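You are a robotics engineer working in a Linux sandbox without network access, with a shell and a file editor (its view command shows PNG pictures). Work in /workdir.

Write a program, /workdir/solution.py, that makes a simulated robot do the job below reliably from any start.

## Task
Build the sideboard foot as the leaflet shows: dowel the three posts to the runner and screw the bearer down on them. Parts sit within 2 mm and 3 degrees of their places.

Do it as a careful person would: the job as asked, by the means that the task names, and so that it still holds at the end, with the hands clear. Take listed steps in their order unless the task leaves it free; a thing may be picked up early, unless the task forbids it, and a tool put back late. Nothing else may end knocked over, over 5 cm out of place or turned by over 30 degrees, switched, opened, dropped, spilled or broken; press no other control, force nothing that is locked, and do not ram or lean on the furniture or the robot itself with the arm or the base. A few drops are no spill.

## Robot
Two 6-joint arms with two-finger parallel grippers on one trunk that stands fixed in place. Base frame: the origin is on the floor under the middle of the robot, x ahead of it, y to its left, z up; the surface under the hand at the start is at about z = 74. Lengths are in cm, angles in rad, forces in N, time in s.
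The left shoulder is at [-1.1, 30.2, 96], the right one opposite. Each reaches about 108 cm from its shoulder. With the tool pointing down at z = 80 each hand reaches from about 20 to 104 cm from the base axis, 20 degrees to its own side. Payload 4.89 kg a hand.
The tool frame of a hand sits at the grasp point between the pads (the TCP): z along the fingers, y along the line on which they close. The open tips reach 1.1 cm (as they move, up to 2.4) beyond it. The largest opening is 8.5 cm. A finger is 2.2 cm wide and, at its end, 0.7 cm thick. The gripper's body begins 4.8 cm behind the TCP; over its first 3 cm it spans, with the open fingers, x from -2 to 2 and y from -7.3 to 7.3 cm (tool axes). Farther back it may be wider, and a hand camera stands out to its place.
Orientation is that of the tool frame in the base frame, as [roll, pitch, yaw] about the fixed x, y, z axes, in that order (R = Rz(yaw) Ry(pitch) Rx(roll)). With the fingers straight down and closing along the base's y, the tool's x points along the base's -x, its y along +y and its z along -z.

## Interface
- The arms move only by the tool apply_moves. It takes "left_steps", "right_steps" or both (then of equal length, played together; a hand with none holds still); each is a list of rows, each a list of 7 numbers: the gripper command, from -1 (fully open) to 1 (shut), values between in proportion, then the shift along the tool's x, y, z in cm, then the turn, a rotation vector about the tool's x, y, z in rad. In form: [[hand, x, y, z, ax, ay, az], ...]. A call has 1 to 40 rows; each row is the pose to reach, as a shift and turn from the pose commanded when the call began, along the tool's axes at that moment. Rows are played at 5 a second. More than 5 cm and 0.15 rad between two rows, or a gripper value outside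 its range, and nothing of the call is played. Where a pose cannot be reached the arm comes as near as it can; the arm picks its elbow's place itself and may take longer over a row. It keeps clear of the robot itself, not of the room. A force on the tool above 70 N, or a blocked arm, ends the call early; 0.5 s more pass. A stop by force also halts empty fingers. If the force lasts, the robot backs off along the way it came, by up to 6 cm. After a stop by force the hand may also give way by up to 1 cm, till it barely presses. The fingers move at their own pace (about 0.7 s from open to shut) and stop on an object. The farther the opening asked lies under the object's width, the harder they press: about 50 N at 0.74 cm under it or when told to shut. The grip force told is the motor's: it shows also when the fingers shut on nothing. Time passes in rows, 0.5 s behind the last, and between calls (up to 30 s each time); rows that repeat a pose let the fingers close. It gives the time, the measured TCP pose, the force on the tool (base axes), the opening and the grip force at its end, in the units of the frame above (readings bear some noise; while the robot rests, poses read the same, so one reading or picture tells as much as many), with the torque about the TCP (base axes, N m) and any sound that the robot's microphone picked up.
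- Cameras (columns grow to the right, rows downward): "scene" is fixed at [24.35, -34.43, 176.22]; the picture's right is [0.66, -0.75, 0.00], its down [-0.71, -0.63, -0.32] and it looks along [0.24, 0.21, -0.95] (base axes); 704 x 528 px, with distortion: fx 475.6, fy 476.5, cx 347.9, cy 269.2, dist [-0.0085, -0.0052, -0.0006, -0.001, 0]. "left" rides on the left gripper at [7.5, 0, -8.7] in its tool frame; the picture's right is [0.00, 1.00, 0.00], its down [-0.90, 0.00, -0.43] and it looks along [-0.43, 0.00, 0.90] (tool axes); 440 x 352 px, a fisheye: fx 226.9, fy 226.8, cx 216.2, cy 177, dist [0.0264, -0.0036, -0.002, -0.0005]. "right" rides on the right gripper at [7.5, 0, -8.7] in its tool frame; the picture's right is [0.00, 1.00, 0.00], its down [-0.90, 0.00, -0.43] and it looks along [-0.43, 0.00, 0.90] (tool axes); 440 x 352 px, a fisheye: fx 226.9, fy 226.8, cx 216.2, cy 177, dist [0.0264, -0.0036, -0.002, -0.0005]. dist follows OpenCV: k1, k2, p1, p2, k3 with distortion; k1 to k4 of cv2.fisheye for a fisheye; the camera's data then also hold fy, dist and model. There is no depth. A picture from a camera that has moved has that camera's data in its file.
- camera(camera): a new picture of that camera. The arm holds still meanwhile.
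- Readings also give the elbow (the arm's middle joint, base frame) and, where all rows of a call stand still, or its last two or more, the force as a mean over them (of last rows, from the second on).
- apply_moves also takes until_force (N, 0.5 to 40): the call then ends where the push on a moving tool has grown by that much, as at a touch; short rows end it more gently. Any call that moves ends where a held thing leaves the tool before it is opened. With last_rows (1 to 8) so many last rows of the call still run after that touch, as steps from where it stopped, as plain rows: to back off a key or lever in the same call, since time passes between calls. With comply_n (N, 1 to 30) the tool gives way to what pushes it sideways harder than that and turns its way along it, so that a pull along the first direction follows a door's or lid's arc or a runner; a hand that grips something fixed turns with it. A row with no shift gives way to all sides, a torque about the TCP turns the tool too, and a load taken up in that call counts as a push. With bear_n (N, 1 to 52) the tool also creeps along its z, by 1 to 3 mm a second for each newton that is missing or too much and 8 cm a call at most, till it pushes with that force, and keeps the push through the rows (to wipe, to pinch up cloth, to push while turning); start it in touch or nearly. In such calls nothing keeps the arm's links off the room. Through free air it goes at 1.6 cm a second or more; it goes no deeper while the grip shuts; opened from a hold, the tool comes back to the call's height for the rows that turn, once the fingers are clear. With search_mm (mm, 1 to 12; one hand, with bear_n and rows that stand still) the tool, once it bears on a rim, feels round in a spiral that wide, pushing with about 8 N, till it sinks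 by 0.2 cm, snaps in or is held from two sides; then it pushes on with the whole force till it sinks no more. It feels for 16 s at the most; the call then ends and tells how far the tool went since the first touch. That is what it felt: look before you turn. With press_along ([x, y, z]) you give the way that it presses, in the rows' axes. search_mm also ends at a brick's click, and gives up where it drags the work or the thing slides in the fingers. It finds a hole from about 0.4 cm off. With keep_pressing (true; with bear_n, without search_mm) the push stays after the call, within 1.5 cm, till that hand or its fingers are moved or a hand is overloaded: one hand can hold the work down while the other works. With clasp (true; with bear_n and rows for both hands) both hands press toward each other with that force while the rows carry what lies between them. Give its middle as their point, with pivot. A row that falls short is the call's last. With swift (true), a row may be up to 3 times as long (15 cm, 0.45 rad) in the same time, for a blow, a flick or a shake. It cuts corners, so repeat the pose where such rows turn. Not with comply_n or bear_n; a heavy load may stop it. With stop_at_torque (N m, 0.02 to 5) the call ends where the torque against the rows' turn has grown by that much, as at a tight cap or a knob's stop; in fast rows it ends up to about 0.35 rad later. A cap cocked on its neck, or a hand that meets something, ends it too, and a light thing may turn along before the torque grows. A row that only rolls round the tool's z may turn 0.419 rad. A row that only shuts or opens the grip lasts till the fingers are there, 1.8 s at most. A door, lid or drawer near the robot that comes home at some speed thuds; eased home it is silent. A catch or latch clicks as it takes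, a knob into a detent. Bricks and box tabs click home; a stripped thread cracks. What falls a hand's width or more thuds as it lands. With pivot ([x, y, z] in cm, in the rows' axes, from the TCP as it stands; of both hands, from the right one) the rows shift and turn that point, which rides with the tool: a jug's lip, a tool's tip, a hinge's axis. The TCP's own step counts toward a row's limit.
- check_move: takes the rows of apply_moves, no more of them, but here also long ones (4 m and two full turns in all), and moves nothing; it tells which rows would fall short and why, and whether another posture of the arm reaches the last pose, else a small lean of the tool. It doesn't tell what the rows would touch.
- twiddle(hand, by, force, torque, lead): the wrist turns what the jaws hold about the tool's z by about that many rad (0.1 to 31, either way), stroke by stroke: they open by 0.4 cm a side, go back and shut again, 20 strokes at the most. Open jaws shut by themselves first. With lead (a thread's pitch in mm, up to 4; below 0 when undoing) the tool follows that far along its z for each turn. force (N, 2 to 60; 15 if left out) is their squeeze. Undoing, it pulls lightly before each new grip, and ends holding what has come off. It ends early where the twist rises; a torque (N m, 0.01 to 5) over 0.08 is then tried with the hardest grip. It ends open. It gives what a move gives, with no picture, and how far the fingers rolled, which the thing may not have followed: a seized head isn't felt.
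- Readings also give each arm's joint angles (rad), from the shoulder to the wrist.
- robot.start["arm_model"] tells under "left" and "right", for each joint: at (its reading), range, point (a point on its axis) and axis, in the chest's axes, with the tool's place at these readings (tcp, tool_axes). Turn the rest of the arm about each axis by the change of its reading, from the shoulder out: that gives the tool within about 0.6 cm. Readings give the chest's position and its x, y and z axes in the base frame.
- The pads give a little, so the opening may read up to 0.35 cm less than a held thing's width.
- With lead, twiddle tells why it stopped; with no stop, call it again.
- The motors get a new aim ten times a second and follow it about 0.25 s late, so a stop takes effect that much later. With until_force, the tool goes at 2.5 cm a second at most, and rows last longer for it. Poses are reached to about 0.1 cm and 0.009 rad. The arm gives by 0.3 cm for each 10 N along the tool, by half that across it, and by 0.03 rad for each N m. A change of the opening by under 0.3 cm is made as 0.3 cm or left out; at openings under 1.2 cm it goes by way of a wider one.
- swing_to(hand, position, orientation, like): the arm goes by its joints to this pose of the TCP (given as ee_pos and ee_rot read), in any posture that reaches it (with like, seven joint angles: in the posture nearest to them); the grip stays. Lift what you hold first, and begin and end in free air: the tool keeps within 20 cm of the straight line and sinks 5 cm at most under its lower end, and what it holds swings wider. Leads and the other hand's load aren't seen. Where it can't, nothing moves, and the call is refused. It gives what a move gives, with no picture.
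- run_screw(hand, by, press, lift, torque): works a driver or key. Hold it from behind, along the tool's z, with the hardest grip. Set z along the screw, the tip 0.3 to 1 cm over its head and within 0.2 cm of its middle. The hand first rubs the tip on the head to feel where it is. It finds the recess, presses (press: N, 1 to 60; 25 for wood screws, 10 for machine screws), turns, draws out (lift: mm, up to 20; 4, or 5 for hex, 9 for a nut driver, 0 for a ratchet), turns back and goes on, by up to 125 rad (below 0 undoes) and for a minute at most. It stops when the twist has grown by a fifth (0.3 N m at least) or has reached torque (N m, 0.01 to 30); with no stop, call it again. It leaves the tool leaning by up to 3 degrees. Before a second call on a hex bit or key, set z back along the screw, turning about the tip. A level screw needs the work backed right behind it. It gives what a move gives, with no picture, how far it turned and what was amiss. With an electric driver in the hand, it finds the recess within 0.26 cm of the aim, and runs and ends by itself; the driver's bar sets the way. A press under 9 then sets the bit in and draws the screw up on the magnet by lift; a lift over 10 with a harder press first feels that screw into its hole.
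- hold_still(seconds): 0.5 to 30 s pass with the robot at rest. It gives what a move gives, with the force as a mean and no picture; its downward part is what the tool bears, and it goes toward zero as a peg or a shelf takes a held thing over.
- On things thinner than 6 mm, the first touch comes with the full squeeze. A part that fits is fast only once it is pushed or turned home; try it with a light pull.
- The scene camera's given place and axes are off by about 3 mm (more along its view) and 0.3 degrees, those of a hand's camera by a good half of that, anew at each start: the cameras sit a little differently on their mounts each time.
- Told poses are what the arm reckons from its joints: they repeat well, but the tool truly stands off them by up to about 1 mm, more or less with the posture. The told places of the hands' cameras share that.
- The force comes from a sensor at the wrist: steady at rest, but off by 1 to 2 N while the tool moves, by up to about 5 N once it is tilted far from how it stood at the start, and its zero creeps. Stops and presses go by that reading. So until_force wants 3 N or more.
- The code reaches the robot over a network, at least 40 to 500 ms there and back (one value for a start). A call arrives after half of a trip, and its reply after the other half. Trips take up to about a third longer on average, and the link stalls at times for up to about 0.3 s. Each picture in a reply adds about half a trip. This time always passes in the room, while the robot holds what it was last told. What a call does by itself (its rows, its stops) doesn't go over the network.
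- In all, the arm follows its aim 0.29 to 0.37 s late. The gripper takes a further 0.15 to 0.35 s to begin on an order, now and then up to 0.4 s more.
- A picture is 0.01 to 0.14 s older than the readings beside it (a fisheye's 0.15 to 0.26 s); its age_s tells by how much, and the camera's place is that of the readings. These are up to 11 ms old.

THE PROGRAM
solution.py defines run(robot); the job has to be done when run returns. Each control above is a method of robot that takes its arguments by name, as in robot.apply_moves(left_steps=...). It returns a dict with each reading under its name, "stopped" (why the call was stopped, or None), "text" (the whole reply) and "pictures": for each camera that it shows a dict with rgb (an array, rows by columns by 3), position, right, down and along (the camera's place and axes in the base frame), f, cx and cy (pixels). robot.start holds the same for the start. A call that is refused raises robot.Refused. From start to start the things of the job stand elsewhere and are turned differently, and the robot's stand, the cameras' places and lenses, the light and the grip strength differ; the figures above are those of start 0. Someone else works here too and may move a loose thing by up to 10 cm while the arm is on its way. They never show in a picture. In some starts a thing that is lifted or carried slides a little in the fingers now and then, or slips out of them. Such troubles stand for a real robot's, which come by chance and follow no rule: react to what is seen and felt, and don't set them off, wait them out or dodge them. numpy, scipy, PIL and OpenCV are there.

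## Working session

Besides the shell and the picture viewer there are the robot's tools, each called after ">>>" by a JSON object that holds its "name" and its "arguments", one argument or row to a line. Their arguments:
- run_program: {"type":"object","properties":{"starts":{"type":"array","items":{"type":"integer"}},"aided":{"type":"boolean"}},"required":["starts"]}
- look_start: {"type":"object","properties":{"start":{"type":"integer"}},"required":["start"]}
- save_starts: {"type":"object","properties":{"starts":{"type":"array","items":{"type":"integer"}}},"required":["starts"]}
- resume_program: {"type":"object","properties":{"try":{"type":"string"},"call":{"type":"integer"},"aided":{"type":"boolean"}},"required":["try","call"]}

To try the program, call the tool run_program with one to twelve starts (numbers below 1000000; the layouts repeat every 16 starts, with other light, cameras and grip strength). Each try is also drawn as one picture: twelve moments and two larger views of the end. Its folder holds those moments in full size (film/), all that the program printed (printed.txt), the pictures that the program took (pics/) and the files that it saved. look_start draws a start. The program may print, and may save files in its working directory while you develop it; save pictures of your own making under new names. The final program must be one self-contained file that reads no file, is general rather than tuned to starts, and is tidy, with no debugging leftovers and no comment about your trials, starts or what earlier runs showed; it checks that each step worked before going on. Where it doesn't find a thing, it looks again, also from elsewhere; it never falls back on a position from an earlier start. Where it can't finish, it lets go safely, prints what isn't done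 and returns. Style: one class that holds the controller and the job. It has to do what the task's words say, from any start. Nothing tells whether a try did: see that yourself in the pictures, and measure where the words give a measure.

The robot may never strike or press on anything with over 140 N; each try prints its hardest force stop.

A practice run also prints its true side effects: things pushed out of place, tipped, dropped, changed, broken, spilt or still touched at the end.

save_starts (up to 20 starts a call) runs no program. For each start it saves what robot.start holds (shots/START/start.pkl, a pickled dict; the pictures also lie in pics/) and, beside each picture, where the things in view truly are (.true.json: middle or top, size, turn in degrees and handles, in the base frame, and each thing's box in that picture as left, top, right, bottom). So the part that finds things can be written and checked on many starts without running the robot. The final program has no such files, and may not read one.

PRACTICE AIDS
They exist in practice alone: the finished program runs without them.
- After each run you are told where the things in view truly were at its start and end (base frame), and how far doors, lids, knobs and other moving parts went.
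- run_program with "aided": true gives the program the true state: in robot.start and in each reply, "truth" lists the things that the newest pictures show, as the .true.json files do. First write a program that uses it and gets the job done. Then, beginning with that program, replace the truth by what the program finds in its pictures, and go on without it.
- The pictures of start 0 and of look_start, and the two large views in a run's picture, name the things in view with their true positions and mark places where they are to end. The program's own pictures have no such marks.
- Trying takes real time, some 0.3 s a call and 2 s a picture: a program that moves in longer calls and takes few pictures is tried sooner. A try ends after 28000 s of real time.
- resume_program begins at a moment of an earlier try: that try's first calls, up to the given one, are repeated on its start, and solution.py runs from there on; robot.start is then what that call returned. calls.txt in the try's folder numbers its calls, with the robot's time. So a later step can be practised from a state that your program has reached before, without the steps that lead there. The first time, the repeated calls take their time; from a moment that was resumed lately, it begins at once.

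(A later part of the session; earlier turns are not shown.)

>>> {"name": "run_program", "arguments": {
  "starts": [174,175,176,177,178,179,180,181,182,183,184,185]
}}

```text
start 174: the program ran to its end; ended at 955 s after 347 calls; force stops 0; side effects: none; picture: runs/048_start174/film.png
truly, at the start (base frame, cm): foot runner middle [44.9, -7.3, 75.3], turned -87.0 degrees; wide post middle [33.3, 26.1, 77.0], turned 147.0 degrees; narrow post middle [42.2, 17.1, 77.0], turned 136.0 degrees; wide post middle [57.2, 16.0, 77.0], turned 142.0 degrees; foot bearer middle [35.0, -11.4, 74.9], turned -93.0 degrees; wooden dowel middle [28.8, -34.3, 77.8], turned -67.0 degrees; wooden dowel middle [30.0, -37.1, 77.8], turned -67.0 degrees; wooden dowel middle [32.4, -42.6, 77.8], turned -67.0 degrees; wooden dowel middle [32.7, -35.9, 77.8], turned -67.0 degrees; wooden dowel middle [33.9, -38.6, 77.8], turned -67.0 degrees; electric cross screwdriver middle [57.7, -34.9, 89.9], turned -104.0 degrees; cross screwdriver middle [55.8, -43.0, 84.1], turned -104.0 degrees; way bar (green end pushed in: it drives in; red: o middle [57.3, -34.8, 84.8], slid to 0.5 (shut -0.5, open 0.5); foot leaflet middle [80.3, -15.2, 87.3], turned -86.0 degrees; electric cross screwdriver shaft middle [57.8, -34.9, 79.5], turned to -0.0 degrees (shut 0.0, open 360.0); tool block middle [56.8, -39.0, 77.5], turned -104.0 degrees
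truly, at the end (base frame, cm): foot runner middle [44.8, -7.4, 75.3], turned -86.0 degrees; wide post middle [45.7, -19.8, 79.6], turned 58.0 degrees; narrow post middle [44.8, -7.4, 79.6], turned 24.0 degrees; wide post middle [44.0, 5.1, 79.6], turned 136.0 degrees; foot bearer middle [44.8, -7.3, 83.5], turned -86.0 degrees; cross screwdriver middle [55.8, -43.0, 84.1], turned -104.0 degrees; electric cross screwdriver middle [57.7, -34.8, 89.9], turned -104.0 degrees; striped model door middle [47.2, 47.5, 79.5], turned -90.0 degrees; wide back panel middle [50.7, 47.5, 79.5], turned -90.0 degrees; striped model door middle [43.7, 47.5, 79.5], turned -90.0 degrees; narrow back panel middle [54.2, 47.5, 79.5], turned -90.0 degrees; narrow back panel middle [57.7, 47.5, 79.5], turned -90.0 degrees; wide back panel middle [61.2, 47.5, 79.5], turned -90.0 degrees; way bar (green end pushed in: it drives in; red: o middle [57.3, -34.7, 84.8], slid to 0.5 (shut -0.5, open 0.5); panel holder middle [52.5, 47.5, 75.5], turned -90.0 degrees; tool block middle [56.8, -39.0, 77.5], turned -104.0 degrees
truly, parts that move: way bar (green end pushed in: it drives in; red: o slides from -5 (shut) to 5 (open) mm: 5 at the start, 5 to 5 on the way, 5 at the end; electric cross screwdriver shaft turns from 0 (shut) to 360 (open) degrees: -0 at the start, -15017.9 to 0.1 on the way, -15017.9 at the end
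The foot is built.

start 175: the program ran to its end; ended at 893 s after 372 calls; force stops 0; side effects: none; picture: runs/048_start175/film.png
truly, at the start (base frame, cm): foot runner middle [50.9, -6.4, 75.3], turned -92.0 degrees; wide post middle [36.6, 23.7, 77.0], turned -170.0 degrees; narrow post middle [53.4, 26.3, 77.0], turned 168.0 degrees; wide post middle [59.9, 17.5, 77.0], turned 153.0 degrees; foot bearer middle [32.3, -4.8, 74.9], turned -108.0 degrees; wooden dowel middle [32.3, -27.3, 77.8], turned -74.0 degrees; wooden dowel middle [33.1, -30.2, 77.8], turned -74.0 degrees; wood screw middle [34.0, -33.1, 76.6], turned -74.0 degrees; wooden dowel middle [34.8, -35.9, 77.8], turned -74.0 degrees; wood screw middle [35.2, -26.4, 76.6], turned -74.0 degrees; wooden dowel middle [36.0, -29.3, 77.8], turned -74.0 degrees; wooden dowel middle [36.9, -32.2, 77.8], turned -74.0 degrees; wood screw middle [37.7, -35.1, 76.6], turned -74.0 degrees; cross screwdriver middle [55.8, -43.3, 84.1], turned -80.0 degrees; electric cross screwdriver middle [54.2, -35.1, 89.9], turned -80.0 degrees; way bar (green end pushed in: it drives in; red: o middle [53.7, -35.2, 84.8], slid to 0.5 (shut -0.5, open 0.5)
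truly, at the end (base frame, cm): foot runner middle [50.6, -6.2, 75.3], turned -92.0 degrees; wide post middle [50.3, -18.7, 79.6], turned -34.0 degrees; narrow post middle [50.6, -6.2, 79.6], turned 170.0 degrees; wide post middle [51.0, 6.3, 79.6], turned 132.0 degrees; foot bearer middle [50.6, -6.3, 83.5], turned -92.0 degrees; cross screwdriver middle [55.7, -43.3, 84.1], turned -80.0 degrees; electric cross screwdriver middle [54.1, -35.2, 89.9], turned -80.0 degrees; striped model door middle [47.2, 47.5, 79.5], turned -90.0 degrees; wide back panel middle [50.7, 47.5, 79.5], turned -90.0 degrees; narrow back panel middle [54.2, 47.5, 79.5], turned -90.0 degrees; narrow back panel middle [57.7, 47.5, 79.5], turned -90.0 degrees; wide back panel middle [61.2, 47.5, 79.5], turned -90.0 degrees; way bar (green end pushed in: it drives in; red: o middle [53.7, -35.3, 84.8], slid to 0.5 (shut -0.5, open 0.5); panel holder middle [52.5, 47.5, 75.5], turned -90.0 degrees; electric cross screwdriver shaft middle [54.3, -35.1, 79.5], turned to -14926.9 degrees (shut 0.0, open 360.0); tool block middle [55.0, -39.3, 77.5], turned -80.0 degrees
truly, parts that move: way bar (green end pushed in: it drives in; red: o slides from -5 (shut) to 5 (open) mm: 5 at the start, 5 to 5 on the way, 5 at the end; electric cross screwdriver shaft turns from 0 (shut) to 360 (open) degrees: -0 at the start, -14926.9 to -0 on the way, -14926.9 at the end
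The bearer has slipped out of the fingers.
The foot is built.

start 176: the program ran to its end; ended at 1078 s after 395 calls; force stops 1, the hardest at 70 N; side effects: none; picture: runs/048_start176/film.png
truly, at the start (base frame, cm): foot runner middle [54.1, -9.4, 75.3], turned -82.0 degrees; wide post middle [39.3, 14.7, 77.0], turned -159.0 degrees; narrow post middle [60.5, 13.6, 77.0], turned 122.0 degrees; wide post middle [70.4, 13.9, 77.0], turned -167.0 degrees; foot bearer middle [40.1, -17.4, 74.9], turned -81.0 degrees; wooden dowel middle [45.6, -37.5, 77.8], turned -99.0 degrees; wooden dowel middle [45.2, -40.4, 77.8], turned -99.0 degrees; wood screw middle [44.7, -43.4, 76.6], turned -99.0 degrees; wooden dowel middle [44.1, -46.3, 77.8], turned -99.0 degrees; wood screw middle [48.6, -38.0, 76.6], turned -99.0 degrees; wooden dowel middle [48.1, -40.9, 77.8], turned -99.0 degrees; wooden dowel middle [47.6, -43.9, 77.8], turned -99.0 degrees; wood screw middle [47.2, -46.8, 76.6], turned -99.0 degrees; cross screwdriver middle [66.6, -34.5, 84.1], turned -115.0 degrees; electric cross screwdriver middle [70.0, -26.8, 89.9], turned -115.0 degrees; screw stand middle [46.4, -42.1, 75.9], turned -99.0 degrees
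truly, at the end (base frame, cm): foot runner middle [54.6, -9.5, 75.3], turned -82.0 degrees; wide post middle [52.8, 2.9, 79.6], turned 141.0 degrees; narrow post middle [54.6, -9.5, 79.6], turned -2.0 degrees; wide post middle [56.5, -21.9, 79.6], turned -96.0 degrees; foot bearer middle [54.7, -9.5, 83.5], turned -82.0 degrees; striped model door middle [53.7, 42.5, 79.5], turned -90.0 degrees; striped model door middle [57.2, 42.5, 79.5], turned -90.0 degrees; wide back panel middle [60.7, 42.5, 79.5], turned -90.0 degrees; narrow back panel middle [64.2, 42.5, 79.5], turned -90.0 degrees; cross screwdriver middle [66.5, -34.4, 84.1], turned -115.0 degrees; narrow back panel middle [67.7, 42.5, 79.5], turned -90.0 degrees; panel holder middle [62.5, 42.5, 75.5], turned -90.0 degrees; wide back panel middle [71.2, 42.5, 79.5], turned -90.0 degrees; model drawer middle [60.0, 54.8, 75.9], turned -90.0 degrees; screw stand middle [46.4, -42.1, 75.9], turned -100.0 degrees; electric cross screwdriver middle [70.3, -26.7, 89.9], turned -115.0 degrees
truly, parts that move: way bar (green end pushed in: it drives in; red: o slides from -5 (shut) to 5 (open) mm: 5 at the start, 5 to 5 on the way, 5 at the end; electric cross screwdriver shaft turns from 0 (shut) to 360 (open) degrees: -0 at the start, -23202.6 to -0 on the way, -23202.6 at the end
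The foot is built.

start 177: the program ran to its end; ended at 288 s after 162 calls; force stops 0; side effects: none; picture: runs/048_start177/film.png
truly, at the start (base frame, cm): foot runner middle [52.6, -7.9, 75.3], turned -74.0 degrees; wide post middle [51.7, 26.5, 77.0], turned 177.0 degrees; narrow post middle [38.1, 18.8, 77.0], turned 166.0 degrees; wide post middle [59.7, 20.8, 77.0], turned -172.0 degrees; foot bearer middle [39.7, -5.2, 74.9], turned -93.0 degrees; wooden dowel middle [34.3, -30.1, 77.8], turned -97.0 degrees; wooden dowel middle [33.9, -33.1, 77.8], turned -97.0 degrees; wood screw middle [33.6, -36.1, 76.6], turned -97.0 degrees; wooden dowel middle [33.2, -39.0, 77.8], turned -97.0 degrees; wood screw middle [37.3, -30.5, 76.6], turned -97.0 degrees; wooden dowel middle [36.9, -33.4, 77.8], turned -97.0 degrees; wooden dowel middle [36.5, -36.4, 77.8], turned -97.0 degrees; wood screw middle [36.2, -39.4, 76.6], turned -97.0 degrees; electric cross screwdriver middle [58.3, -37.5, 89.9], turned -127.0 degrees; cross screwdriver middle [53.3, -44.2, 84.1], turned -127.0 degrees; way bar (green end pushed in: it drives in; red: o middle [57.9, -37.2, 84.8], slid to 0.5 (shut -0.5, open 0.5)
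truly, at the end (base frame, cm): foot runner middle [51.3, -8.2, 75.3], turned -77.0 degrees; wide post middle [51.7, 26.5, 77.0], turned 177.0 degrees; narrow post middle [55.5, -6.7, 77.2], turned -167.0 degrees; wide post middle [48.4, 4.0, 79.6], turned -98.0 degrees; foot bearer middle [39.7, -5.2, 74.9], turned -93.0 degrees; wood screw middle [33.6, -36.1, 76.6], turned -97.0 degrees; wooden dowel middle [33.2, -39.0, 77.8], turned -97.0 degrees; wood screw middle [37.3, -30.5, 76.6], turned -97.0 degrees; wooden dowel middle [51.3, -8.2, 76.5], turned -107.0 degrees; wooden dowel middle [36.5, -36.4, 77.8], turned -97.0 degrees; wood screw middle [36.2, -39.4, 76.6], turned -97.0 degrees; cross screwdriver middle [53.3, -44.2, 84.1], turned -127.0 degrees; electric cross screwdriver middle [58.3, -37.5, 89.9], turned -127.0 degrees; striped model door middle [48.7, 42.5, 79.5], turned -90.0 degrees; striped model door middle [52.2, 42.5, 79.5], turned -90.0 degrees; wide back panel middle [55.7, 42.5, 79.5], turned -90.0 degrees
truly, parts that move: way bar (green end pushed in: it drives in; red: o slides from -5 (shut) to 5 (open) mm: 5 at the start, 5 to 5 on the way, 5 at the end
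Stopped: the narrow post does not go home. Not done: set the middle post; set a dowel for the right post; set a dowel for the right post; set the right post; lay the bearer on the posts; drive the right screw; drive the left screw; drive the middle screw; put the driver back; check the foot.

start 178: the program ran to its end; ended at 873 s after 391 calls; force stops 0; side effects: none; picture: runs/048_start178/film.png
truly, at the start (base frame, cm): foot runner middle [54.4, -9.3, 75.3], turned -78.0 degrees; wide post middle [42.5, 16.7, 77.0], turned 173.0 degrees; narrow post middle [36.2, 13.7, 77.0], turned 161.0 degrees; wide post middle [57.2, 14.2, 77.0], turned 144.0 degrees; foot bearer middle [41.0, -8.0, 74.9], turned -79.0 degrees; wooden dowel middle [40.4, -34.2, 77.8], turned -126.0 degrees; wooden dowel middle [38.7, -36.7, 77.8], turned -126.0 degrees; wood screw middle [36.9, -39.1, 76.6], turned -126.0 degrees; wooden dowel middle [35.1, -41.5, 77.8], turned -126.0 degrees; wooden dowel middle [41.1, -38.4, 77.8], turned -126.0 degrees; wooden dowel middle [39.3, -40.9, 77.8], turned -126.0 degrees; wood screw middle [37.6, -43.3, 76.6], turned -126.0 degrees; cross screwdriver middle [57.4, -43.4, 84.1], turned -124.0 degrees; electric cross screwdriver middle [62.0, -36.4, 89.9], turned -124.0 degrees; way bar (green end pushed in: it drives in; red: o middle [61.6, -36.2, 84.8], slid to 0.5 (shut -0.5, open 0.5); tool block middle [59.7, -40.0, 77.5], turned -124.0 degrees
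truly, at the end (base frame, cm): foot runner middle [54.3, -9.2, 75.3], turned -78.0 degrees; wide post middle [56.9, -21.5, 79.6], turned 1.0 degrees; narrow post middle [54.3, -9.2, 79.6], turned 14.0 degrees; wide post middle [51.8, 3.0, 79.6], turned 172.0 degrees; foot bearer middle [54.4, -9.2, 83.5], turned -78.0 degrees; cross screwdriver middle [57.3, -43.4, 84.1], turned -124.0 degrees; striped model door middle [48.7, 42.5, 79.5], turned -90.0 degrees; electric cross screwdriver middle [62.0, -36.3, 89.9], turned -124.0 degrees; striped model door middle [52.2, 42.5, 79.5], turned -90.0 degrees; wide back panel middle [55.7, 42.5, 79.5], turned -90.0 degrees; narrow back panel middle [59.2, 42.5, 79.5], turned -90.0 degrees; narrow back panel middle [62.7, 42.5, 79.5], turned -90.0 degrees; way bar (green end pushed in: it drives in; red: o middle [61.6, -36.1, 84.8], slid to 0.5 (shut -0.5, open 0.5); panel holder middle [57.5, 42.5, 75.5], turned -90.0 degrees; wide back panel middle [66.2, 42.5, 79.5], turned -90.0 degrees; model drawer middle [55.0, 54.8, 75.9], turned -90.0 degrees
truly, parts that move: way bar (green end pushed in: it drives in; red: o slides from -5 (shut) to 5 (open) mm: 5 at the start, 5 to 5 on the way, 5 at the end; electric cross screwdriver shaft turns from 0 (shut) to 360 (open) degrees: -0 at the start, -14721.7 to 0.1 on the way, -14721.5 at the end
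The foot is built.

start 179: the program ran to its end; ended at 881 s after 368 calls; force stops 1, the hardest at 70 N; side effects: none; picture: runs/048_start179/film.png
truly, at the start (base frame, cm): foot runner middle [43.1, -3.6, 75.3], turned -92.0 degrees; wide post middle [33.5, 26.8, 77.0], turned 158.0 degrees; narrow post middle [53.0, 19.1, 77.0], turned 120.0 degrees; wide post middle [52.3, 28.2, 77.0], turned 158.0 degrees; foot bearer middle [31.3, -10.3, 74.9], turned -78.0 degrees; wooden dowel middle [32.3, -31.8, 77.8], turned -72.0 degrees; wooden dowel middle [33.2, -34.7, 77.8], turned -72.0 degrees; wood screw middle [34.2, -37.5, 76.6], turned -72.0 degrees; wooden dowel middle [35.1, -40.4, 77.8], turned -72.0 degrees; wood screw middle [35.1, -30.9, 76.6], turned -72.0 degrees; wooden dowel middle [36.0, -33.7, 77.8], turned -72.0 degrees; wooden dowel middle [37.0, -36.6, 77.8], turned -72.0 degrees; wood screw middle [38.0, -39.4, 76.6], turned -72.0 degrees; electric cross screwdriver middle [48.0, -36.9, 89.9], turned -83.0 degrees; cross screwdriver middle [49.2, -45.2, 84.1], turned -83.0 degrees; way bar (green end pushed in: it drives in; red: o middle [47.5, -36.9, 84.8], slid to 0.5 (shut -0.5, open 0.5)
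truly, at the end (base frame, cm): foot runner middle [43.3, -3.4, 75.3], turned -92.0 degrees; wide post middle [43.7, 9.1, 79.6], turned 179.0 degrees; narrow post middle [43.3, -3.4, 79.6], turned 119.0 degrees; wide post middle [42.8, -15.9, 79.6], turned -55.0 degrees; foot bearer middle [43.3, -3.4, 83.5], turned -92.0 degrees; cross screwdriver middle [49.1, -45.2, 84.1], turned -82.0 degrees; electric cross screwdriver middle [48.0, -36.7, 89.9], turned -82.0 degrees; striped model door middle [47.2, 47.5, 79.5], turned -90.0 degrees; wide back panel middle [50.7, 47.5, 79.5], turned -90.0 degrees; striped model door middle [43.7, 47.5, 79.5], turned -90.0 degrees; narrow back panel middle [54.2, 47.5, 79.5], turned -90.0 degrees; narrow back panel middle [57.7, 47.5, 79.5], turned -90.0 degrees; way bar (green end pushed in: it drives in; red: o middle [47.5, -36.8, 84.8], slid to 0.5 (shut -0.5, open 0.5); wide back panel middle [61.2, 47.5, 79.5], turned -90.0 degrees; panel holder middle [52.5, 47.5, 75.5], turned -90.0 degrees; electric cross screwdriver shaft middle [48.1, -36.9, 79.5], turned to -16831.4 degrees (shut 0.0, open 360.0)
truly, parts that move: way bar (green end pushed in: it drives in; red: o slides from -5 (shut) to 5 (open) mm: 5 at the start, 5 to 5 on the way, 5 at the end; electric cross screwdriver shaft turns from 0 (shut) to 360 (open) degrees: -0 at the start, -16831.5 to 0.1 on the way, -16831.4 at the end
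The foot is built.

start 180: the program ran to its end; ended at 886 s after 351 calls; force stops 0; side effects: none; picture: runs/048_start180/film.png
truly, at the start (base frame, cm): foot runner middle [46.2, -6.7, 75.3], turned -103.0 degrees; wide post middle [40.2, 26.0, 77.0], turned 147.0 degrees; narrow post middle [30.0, 14.4, 77.0], turned 133.0 degrees; wide post middle [62.8, 15.2, 77.0], turned 167.0 degrees; foot bearer middle [27.5, -17.3, 74.9], turned -92.0 degrees; wooden dowel middle [39.5, -32.5, 77.8], turned -62.0 degrees; wooden dowel middle [40.9, -35.2, 77.8], turned -62.0 degrees; wood screw middle [42.4, -37.8, 76.6], turned -62.0 degrees; wooden dowel middle [43.7, -40.5, 77.8], turned -62.0 degrees; wood screw middle [42.2, -31.1, 76.6], turned -62.0 degrees; wooden dowel middle [43.6, -33.8, 77.8], turned -62.0 degrees; wooden dowel middle [45.0, -36.4, 77.8], turned -62.0 degrees; wood screw middle [46.4, -39.1, 76.6], turned -62.0 degrees; cross screwdriver middle [61.1, -33.7, 84.1], turned -101.0 degrees; electric cross screwdriver middle [62.5, -25.4, 89.9], turned -101.0 degrees; screw stand middle [42.9, -35.8, 75.9], turned -62.0 degrees
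truly, at the end (base frame, cm): foot runner middle [46.1, -6.6, 75.3], turned -101.0 degrees; wide post middle [43.8, -18.9, 79.6], turned -123.0 degrees; narrow post middle [46.1, -6.6, 79.6], turned 25.0 degrees; wide post middle [48.4, 5.7, 79.6], turned 109.0 degrees; foot bearer middle [46.1, -6.6, 83.5], turned -100.0 degrees; striped model door middle [47.2, 42.5, 79.5], turned -90.0 degrees; wide back panel middle [50.7, 42.5, 79.5], turned -90.0 degrees; striped model door middle [43.7, 42.5, 79.5], turned -90.0 degrees; narrow back panel middle [54.2, 42.5, 79.5], turned -90.0 degrees; narrow back panel middle [57.7, 42.5, 79.5], turned -90.0 degrees; wide back panel middle [61.2, 42.5, 79.5], turned -90.0 degrees; cross screwdriver middle [61.0, -33.7, 84.1], turned -100.0 degrees; panel holder middle [52.5, 42.5, 75.5], turned -90.0 degrees; electric cross screwdriver middle [62.4, -25.5, 89.9], turned -100.0 degrees; way bar (green end pushed in: it drives in; red: o middle [61.9, -25.4, 84.8], slid to 0.5 (shut -0.5, open 0.5); screw stand middle [43.0, -35.8, 75.9], turned -62.0 degrees
truly, parts that move: way bar (green end pushed in: it drives in; red: o slides from -5 (shut) to 5 (open) mm: 5 at the start, 5 to 5 on the way, 5 at the end; electric cross screwdriver shaft turns from 0 (shut) to 360 (open) degrees: -0 at the start, -15317.4 to -0 on the way, -15317.4 at the end
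The foot is built.

start 181: the program ran to its end; ended at 1000 s after 353 calls; force stops 0; side effects: none; picture: runs/048_start181/film.png
truly, at the start (base frame, cm): foot runner middle [49.8, -6.0, 75.3], turned -94.0 degrees; wide post middle [42.8, 24.5, 77.0], turned 179.0 degrees; narrow post middle [56.9, 23.7, 77.0], turned -178.0 degrees; wide post middle [67.6, 11.7, 77.0], turned 158.0 degrees; foot bearer middle [37.3, -2.6, 74.9], turned -79.0 degrees; wooden dowel middle [33.8, -32.1, 77.8], turned -85.0 degrees; wooden dowel middle [34.1, -35.1, 77.8], turned -85.0 degrees; wood screw middle [34.4, -38.1, 76.6], turned -85.0 degrees; wooden dowel middle [34.6, -41.1, 77.8], turned -85.0 degrees; wood screw middle [36.9, -31.9, 76.6], turned -85.0 degrees; wooden dowel middle [37.1, -34.9, 77.8], turned -85.0 degrees; wooden dowel middle [37.3, -37.8, 77.8], turned -85.0 degrees; wood screw middle [37.6, -40.8, 76.6], turned -85.0 degrees; cross screwdriver middle [50.3, -44.4, 84.1], turned -114.0 degrees; electric cross screwdriver middle [53.7, -36.7, 89.9], turned -114.0 degrees; way bar (green end pushed in: it drives in; red: o middle [53.3, -36.5, 84.8], slid to 0.5 (shut -0.5, open 0.5)
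truly, at the end (base frame, cm): foot runner middle [49.5, -6.0, 75.3], turned -94.0 degrees; wide post middle [48.6, -18.5, 79.6], turned -8.0 degrees; narrow post middle [49.5, -6.0, 79.6], turned 105.0 degrees; wide post middle [50.5, 6.4, 79.6], turned 124.0 degrees; foot bearer middle [49.5, -6.1, 83.5], turned -94.0 degrees; cross screwdriver middle [50.3, -44.4, 84.1], turned -114.0 degrees; electric cross screwdriver middle [54.0, -36.7, 89.9], turned -114.0 degrees; striped model door middle [48.7, 42.5, 79.5], turned -90.0 degrees; striped model door middle [52.2, 42.5, 79.5], turned -90.0 degrees; wide back panel middle [55.7, 42.5, 79.5], turned -90.0 degrees; narrow back panel middle [59.2, 42.5, 79.5], turned -90.0 degrees; way bar (green end pushed in: it drives in; red: o middle [53.5, -36.5, 84.9], slid to 0.5 (shut -0.5, open 0.5); narrow back panel middle [62.7, 42.5, 79.5], turned -90.0 degrees; panel holder middle [57.5, 42.5, 75.5], turned -90.0 degrees; wide back panel middle [66.2, 42.5, 79.5], turned -90.0 degrees; model drawer middle [55.0, 54.8, 75.9], turned -90.0 degrees
truly, parts that move: way bar (green end pushed in: it drives in; red: o slides from -5 (shut) to 5 (open) mm: 5 at the start, 5 to 5 on the way, 5 at the end; electric cross screwdriver shaft turns from 0 (shut) to 360 (open) degrees: -0 at the start, -15898.2 to -0 on the way, -15898.2 at the end
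The foot is built.

start 182: the program ran to its end; ended at 906 s after 387 calls; force stops 1, the hardest at 70 N; side effects: none; picture: runs/048_start182/film.png
truly, at the start (base frame, cm): foot runner middle [49.5, -1.3, 75.3], turned -87.0 degrees; wide post middle [30.9, 25.4, 77.0], turned -166.0 degrees; narrow post middle [41.7, 15.8, 77.0], turned 145.0 degrees; wide post middle [56.5, 22.8, 77.0], turned -152.0 degrees; foot bearer middle [29.8, -4.4, 74.9], turned -84.0 degrees; wooden dowel middle [36.8, -28.1, 77.8], turned -121.0 degrees; wooden dowel middle [35.2, -30.7, 77.8], turned -121.0 degrees; wood screw middle [33.7, -33.3, 76.6], turned -121.0 degrees; wooden dowel middle [32.1, -35.8, 77.8], turned -121.0 degrees; wood screw middle [39.4, -29.7, 76.6], turned -121.0 degrees; wooden dowel middle [37.8, -32.2, 77.8], turned -121.0 degrees; wooden dowel middle [36.3, -34.8, 77.8], turned -121.0 degrees; wood screw middle [34.7, -37.4, 76.6], turned -121.0 degrees; cross screwdriver middle [62.0, -35.3, 84.1], turned -81.0 degrees; electric cross screwdriver middle [60.5, -27.0, 89.9], turned -81.0 degrees; foot leaflet middle [76.5, 5.7, 87.3], turned -89.0 degrees
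truly, at the end (base frame, cm): foot runner middle [49.5, -1.1, 75.3], turned -86.0 degrees; wide post middle [50.3, -13.5, 79.6], turned 1.0 degrees; narrow post middle [49.5, -1.1, 79.6], turned 167.0 degrees; wide post middle [48.8, 11.4, 79.6], turned 135.0 degrees; foot bearer middle [49.5, -1.0, 83.5], turned -86.0 degrees; striped model door middle [47.2, 47.5, 79.5], turned -90.0 degrees; wide back panel middle [50.7, 47.5, 79.5], turned -90.0 degrees; striped model door middle [43.7, 47.5, 79.5], turned -90.0 degrees; narrow back panel middle [54.2, 47.5, 79.5], turned -90.0 degrees; narrow back panel middle [57.7, 47.5, 79.5], turned -90.0 degrees; wide back panel middle [61.2, 47.5, 79.5], turned -90.0 degrees; cross screwdriver middle [61.9, -35.3, 84.1], turned -81.0 degrees; panel holder middle [52.5, 47.5, 75.5], turned -90.0 degrees; electric cross screwdriver middle [60.5, -26.9, 89.9], turned -81.0 degrees; way bar (green end pushed in: it drives in; red: o middle [60.0, -27.0, 84.8], slid to 0.5 (shut -0.5, open 0.5); tool block middle [61.3, -31.2, 77.5], turned -81.0 degrees
truly, parts that move: way bar (green end pushed in: it drives in; red: o slides from -5 (shut) to 5 (open) mm: 5 at the start, 5 to 5 on the way, 5 at the end; electric cross screwdriver shaft turns from 0 (shut) to 360 (open) degrees: -0 at the start, -14700.1 to 0.5 on the way, -14700.1 at the end
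The foot is built.

start 183: the program ran to its end; ended at 891 s after 346 calls; force stops 1, the hardest at 70 N; side effects: none; picture: runs/048_start183/film.png
truly, at the start (base frame, cm): foot runner middle [47.6, -8.2, 75.3], turned -75.0 degrees; wide post middle [34.4, 21.4, 77.0], turned -168.0 degrees; narrow post middle [43.9, 14.4, 77.0], turned 174.0 degrees; wide post middle [50.7, 24.5, 77.0], turned 170.0 degrees; foot bearer middle [33.5, -1.7, 74.9], turned -83.0 degrees; wooden dowel middle [32.5, -25.8, 77.8], turned -97.0 degrees; wooden dowel middle [32.2, -28.8, 77.8], turned -97.0 degrees; wood screw middle [31.9, -31.8, 76.6], turned -97.0 degrees; wooden dowel middle [31.5, -34.7, 77.8], turned -97.0 degrees; wood screw middle [35.5, -26.2, 76.6], turned -97.0 degrees; wooden dowel middle [35.2, -29.1, 77.8], turned -97.0 degrees; wooden dowel middle [34.8, -32.1, 77.8], turned -97.0 degrees; wood screw middle [34.5, -35.1, 76.6], turned -97.0 degrees; electric cross screwdriver middle [44.5, -34.6, 89.9], turned -73.0 degrees; cross screwdriver middle [47.1, -42.6, 84.1], turned -73.0 degrees; way bar (green end pushed in: it drives in; red: o middle [44.1, -34.8, 84.8], slid to 0.5 (shut -0.5, open 0.5)
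truly, at the end (base frame, cm): foot runner middle [47.5, -8.3, 75.3], turned -75.0 degrees; wide post middle [44.3, 3.8, 79.6], turned 140.0 degrees; narrow post middle [47.5, -8.3, 79.6], turned 144.0 degrees; wide post middle [50.7, -20.4, 79.6], turned -54.0 degrees; foot bearer middle [47.5, -8.3, 83.5], turned -75.0 degrees; cross screwdriver middle [47.0, -42.6, 84.1], turned -73.0 degrees; striped model door middle [47.2, 47.5, 79.5], turned -90.0 degrees; wide back panel middle [50.7, 47.5, 79.5], turned -90.0 degrees; electric cross screwdriver middle [44.4, -34.4, 89.9], turned -72.0 degrees; striped model door middle [43.7, 47.5, 79.5], turned -90.0 degrees; narrow back panel middle [54.2, 47.5, 79.5], turned -90.0 degrees; narrow back panel middle [57.7, 47.5, 79.5], turned -90.0 degrees; wide back panel middle [61.2, 47.5, 79.5], turned -90.0 degrees; panel holder middle [52.5, 47.5, 75.5], turned -90.0 degrees; way bar (green end pushed in: it drives in; red: o middle [44.0, -34.7, 84.8], slid to 0.5 (shut -0.5, open 0.5); model drawer middle [50.0, 59.8, 75.9], turned -90.0 degrees
truly, parts that move: way bar (green end pushed in: it drives in; red: o slides from -5 (shut) to 5 (open) mm: 5 at the start, 5 to 5 on the way, 5 at the end; electric cross screwdriver shaft turns from 0 (shut) to 360 (open) degrees: -0 at the start, -15284.9 to -0 on the way, -15284.8 at the end
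The foot is built.

start 184: the program ran to its end; ended at 934 s after 354 calls; force stops 2, the hardest at 70 N; side effects: none; picture: runs/048_start184/film.png
truly, at the start (base frame, cm): foot runner middle [47.9, -4.5, 75.3], turned -89.0 degrees; wide post middle [32.7, 19.2, 77.0], turned -172.0 degrees; narrow post middle [47.1, 21.4, 77.0], turned 156.0 degrees; wide post middle [39.6, 17.6, 77.0], turned 169.0 degrees; foot bearer middle [31.6, -5.7, 74.9], turned -86.0 degrees; wooden dowel middle [37.3, -31.3, 77.8], turned -82.0 degrees; wooden dowel middle [37.7, -34.3, 77.8], turned -82.0 degrees; wood screw middle [38.1, -37.3, 76.6], turned -82.0 degrees; wooden dowel middle [38.5, -40.2, 77.8], turned -82.0 degrees; wood screw middle [40.3, -30.9, 76.6], turned -82.0 degrees; wooden dowel middle [40.6, -33.9, 77.8], turned -82.0 degrees; wooden dowel middle [41.0, -36.8, 77.8], turned -82.0 degrees; wood screw middle [41.5, -39.8, 76.6], turned -82.0 degrees; cross screwdriver middle [59.9, -28.1, 84.1], turned -76.0 degrees; electric cross screwdriver middle [57.7, -20.0, 89.9], turned -76.0 degrees; way bar (green end pushed in: it drives in; red: o middle [57.3, -20.1, 84.8], slid to 0.5 (shut -0.5, open 0.5)
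truly, at the end (base frame, cm): foot runner middle [48.2, -4.0, 75.3], turned -90.0 degrees; wide post middle [48.3, -16.5, 79.6], turned -75.0 degrees; narrow post middle [48.2, -4.0, 79.6], turned 41.0 degrees; wide post middle [48.2, 8.5, 79.6], turned 139.0 degrees; foot bearer middle [48.3, -4.0, 83.5], turned -90.0 degrees; wide back panel middle [50.8, 47.5, 79.5], turned -90.0 degrees; narrow back panel middle [54.3, 47.5, 79.5], turned -90.0 degrees; narrow back panel middle [57.8, 47.5, 79.5], turned -90.0 degrees; wide back panel middle [61.3, 47.5, 79.5], turned -90.0 degrees; panel holder middle [52.5, 47.5, 75.5], turned -90.0 degrees; cross screwdriver middle [59.9, -28.1, 84.1], turned -75.0 degrees; electric cross screwdriver middle [57.7, -20.1, 89.9], turned -76.0 degrees; screw stand middle [39.4, -35.6, 75.9], turned -82.0 degrees; way bar (green end pushed in: it drives in; red: o middle [57.2, -20.2, 84.8], slid to 0.5 (shut -0.5, open 0.5); tool block middle [58.8, -24.1, 77.5], turned -75.0 degrees
truly, parts that move: way bar (green end pushed in: it drives in; red: o slides from -5 (shut) to 5 (open) mm: 5 at the start, 5 to 5 on the way, 5 at the end; electric cross screwdriver shaft turns from 0 (shut) to 360 (open) degrees: -0 at the start, -15107.8 to 0.2 on the way, -15107.8 at the end
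The foot is built.

start 185: the program ran to its end; ended at 814 s after 340 calls; force stops 0; side effects: none; picture: runs/048_start185/film.png
truly, at the start (base frame, cm): foot runner middle [42.9, -5.2, 75.3], turned -90.0 degrees; wide post middle [40.7, 17.4, 77.0], turned 167.0 degrees; narrow post middle [33.6, 18.7, 77.0], turned 146.0 degrees; wide post middle [49.9, 27.1, 77.0], turned 173.0 degrees; foot bearer middle [31.5, -1.7, 74.9], turned -86.0 degrees; wooden dowel middle [35.3, -26.9, 77.8], turned -88.0 degrees; wooden dowel middle [35.4, -29.9, 77.8], turned -88.0 degrees; wood screw middle [35.5, -32.9, 76.6], turned -88.0 degrees; wooden dowel middle [35.5, -35.9, 77.8], turned -88.0 degrees; wood screw middle [38.3, -26.9, 76.6], turned -88.0 degrees; wooden dowel middle [38.4, -29.8, 77.8], turned -88.0 degrees; wooden dowel middle [38.5, -32.8, 77.8], turned -88.0 degrees; wood screw middle [38.6, -35.8, 76.6], turned -88.0 degrees; cross screwdriver middle [59.0, -39.1, 84.1], turned -75.0 degrees; electric cross screwdriver middle [56.8, -31.0, 89.9], turned -75.0 degrees; foot leaflet middle [70.9, 7.6, 87.3], turned -91.0 degrees
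truly, at the end (base frame, cm): foot runner middle [42.6, -5.4, 75.3], turned -90.0 degrees; wide post middle [42.6, 7.1, 79.6], turned 132.0 degrees; narrow post middle [42.6, -5.4, 79.6], turned 106.0 degrees; wide post middle [42.7, -17.9, 79.6], turned -1.0 degrees; foot bearer middle [42.6, -5.4, 83.5], turned -90.0 degrees; wood screw middle [42.6, 7.1, 82.2], turned -125.0 degrees; striped model door middle [47.2, 47.5, 79.5], turned -90.0 degrees; wide back panel middle [50.7, 47.5, 79.5], turned -90.0 degrees; cross screwdriver middle [59.0, -39.1, 84.1], turned -75.0 degrees; narrow back panel middle [54.2, 47.5, 79.5], turned -90.0 degrees; narrow back panel middle [57.7, 47.5, 79.5], turned -90.0 degrees; electric cross screwdriver middle [57.0, -30.8, 89.9], turned -75.0 degrees; wide back panel middle [61.2, 47.5, 79.5], turned -90.0 degrees; panel holder middle [52.5, 47.5, 75.5], turned -90.0 degrees; way bar (green end pushed in: it drives in; red: o middle [56.5, -31.0, 84.9], slid to 0.5 (shut -0.5, open 0.5); tool block middle [58.0, -35.1, 77.5], turned -75.0 degrees
truly, parts that move: way bar (green end pushed in: it drives in; red: o slides from -5 (shut) to 5 (open) mm: 5 at the start, 5 to 5 on the way, 5 at the end; electric cross screwdriver shaft turns from 0 (shut) to 360 (open) degrees: -0 at the start, -15462.6 to 0.3 on the way, -15462.6 at the end
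The foot is built.
```

View /workdir/runs/048_start177/film.png

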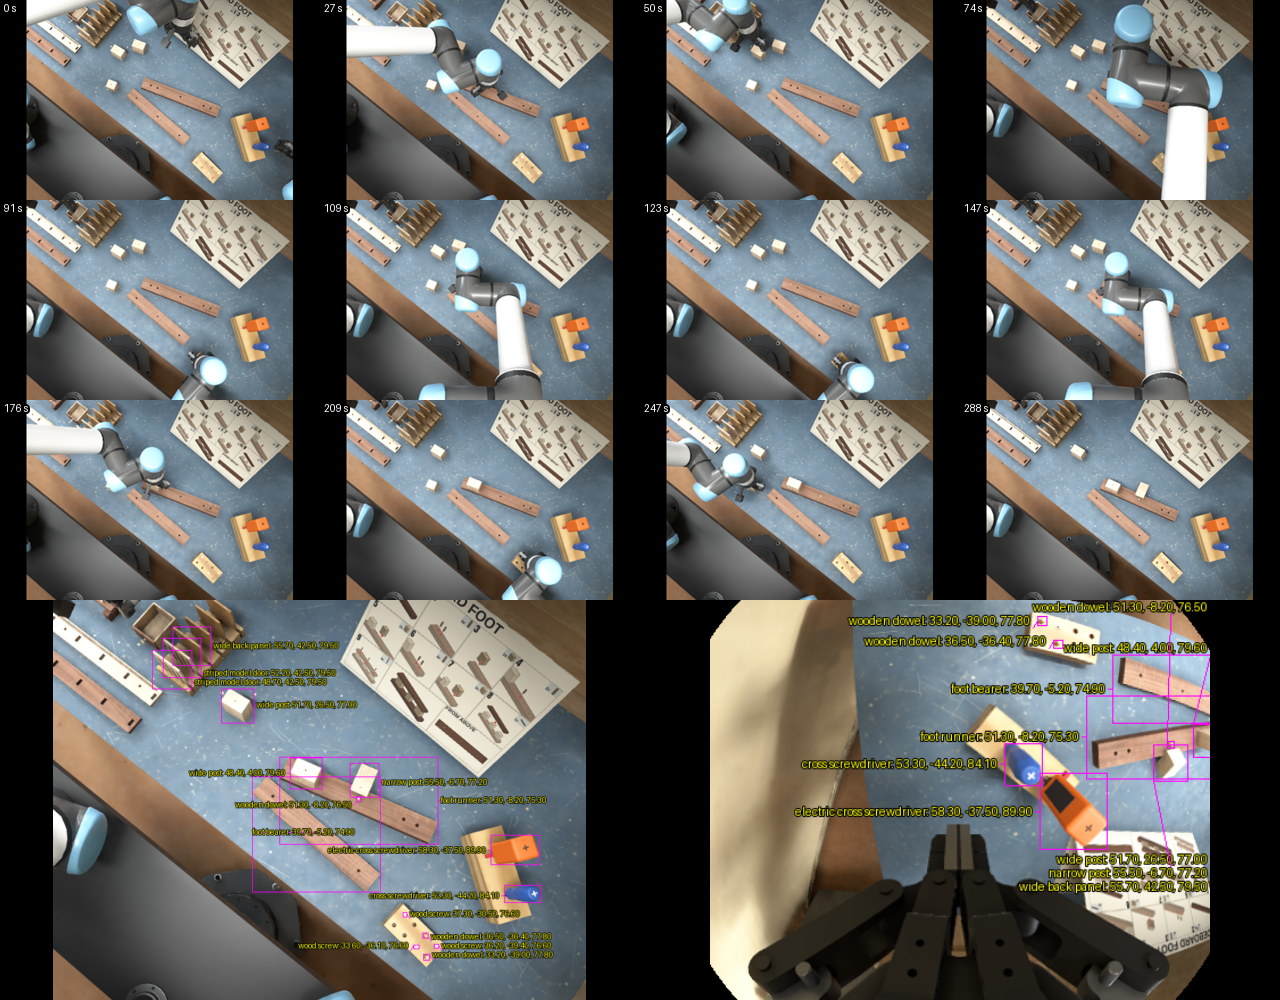

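```bash
cd /workdir; tail -45 runs/048_start177/calls.txt | tr '\n' ';'; ls runs/048_start177 runs/048_start177/pics | tail -30
```

```text
118 209.2 s apply_moves;119 210.7 s apply_moves;120 211.7 s apply_moves;121 214.8 s apply_moves;122 214.8 s camera;123 216.8 s apply_moves;124 217.9 s apply_moves;125 221.2 s apply_moves;126 223.0 s apply_moves;127 224.1 s apply_moves;128 226.0 s apply_moves;129 227.9 s apply_moves;130 229.9 s apply_moves;131 231.2 s apply_moves;132 232.4 s apply_moves;133 233.7 s apply_moves;134 238.2 s apply_moves;135 238.3 s check_move;136 242.2 s apply_moves;137 242.3 s camera;138 244.1 s apply_moves;139 247.0 s apply_moves;140 248.9 s apply_moves;141 250.5 s apply_moves;142 254.3 s apply_moves;143 254.3 s camera;144 254.6 s camera;145 257.4 s apply_moves;146 258.5 s apply_moves;147 259.7 s apply_moves;148 260.8 s apply_moves;149 261.9 s apply_moves;150 265.3 s apply_moves;151 265.3 s camera;152 267.7 s apply_moves;153 269.3 s apply_moves;154 271.2 s apply_moves;155 273.8 s apply_moves;156 275.7 s apply_moves;157 276.8 s apply_moves;158 278.2 s apply_moves;159 280.3 s apply_moves;160 282.4 s apply_moves;161 283.5 s apply_moves;162 288.3 s apply_moves;054_right.json
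054_right.png
058_right.json
058_right.png
067_right.json
067_right.png
083_right.json
083_right.png
092_right.json
092_right.png
111_left.json
111_left.png
119_left.json
119_left.png
120_left.json
120_left.png
125_left.json
125_left.png
139_right.json
139_right.png
148_right.json
148_right.png
165_left.json
165_left.png
172_left.json
172_left.png
173_left.json
173_left.png
181_left.json
181_left.png
```

```bash
cd /workdir && python3 - <<'EOF'
import cv2, numpy as np
ims=[cv2.resize(cv2.imread(f'runs/048_start177/pics/{n}_left.png'),None,fx=1.6,fy=1.6,interpolation=cv2.INTER_CUBIC) for n in ('165','172','173','181')]
cv2.imwrite('pics/a.png',np.vstack([np.hstack(ims[:2]),np.hstack(ims[2:])]))
EOF
for n in 165 172 173 181; do cat runs/048_start177/pics/${n}_left.json | tr -d ' \n' | cut -c1-330; echo; done
```

```text
{"position":[30.72,16.66,94.42],"right":[-0.2807,0.9598,0.0029],"down":[0.8671,0.2523,0.4295],"along":[0.4116,0.1231,-0.903],"f":226.9,"cx":216.2,"cy":177.0,"fy":226.8,"dist":[0.0264,-0.0036,-0.002,-0.0005],"model":"fisheye","age_s":0.205}

{"position":[49.35,-8.95,95.67],"right":[-0.2736,0.9618,0.0063],"down":[0.8688,0.2442,0.4308],"along":[0.4128,0.1233,-0.9024],"f":226.9,"cx":216.2,"cy":177.0,"fy":226.8,"dist":[0.0264,-0.0036,-0.002,-0.0005],"model":"fisheye","age_s":0.2}

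{"position":[49.35,-8.95,95.67],"right":[-0.2736,0.9618,0.0063],"down":[0.8688,0.2442,0.4309],"along":[0.4128,0.1233,-0.9024],"f":226.9,"cx":216.2,"cy":177.0,"fy":226.8,"dist":[0.0264,-0.0036,-0.002,-0.0005],"model":"fisheye","age_s":0.22}

{"position":[45.31,-9.71,88.96],"right":[-0.273,0.9617,0.0226],"down":[0.87,0.2367,0.4326],"along":[0.4107,0.1378,-0.9013],"f":226.9,"cx":216.2,"cy":177.0,"fy":226.8,"dist":[0.0264,-0.0036,-0.002,-0.0005],"model":"fisheye","age_s":0.205}
```

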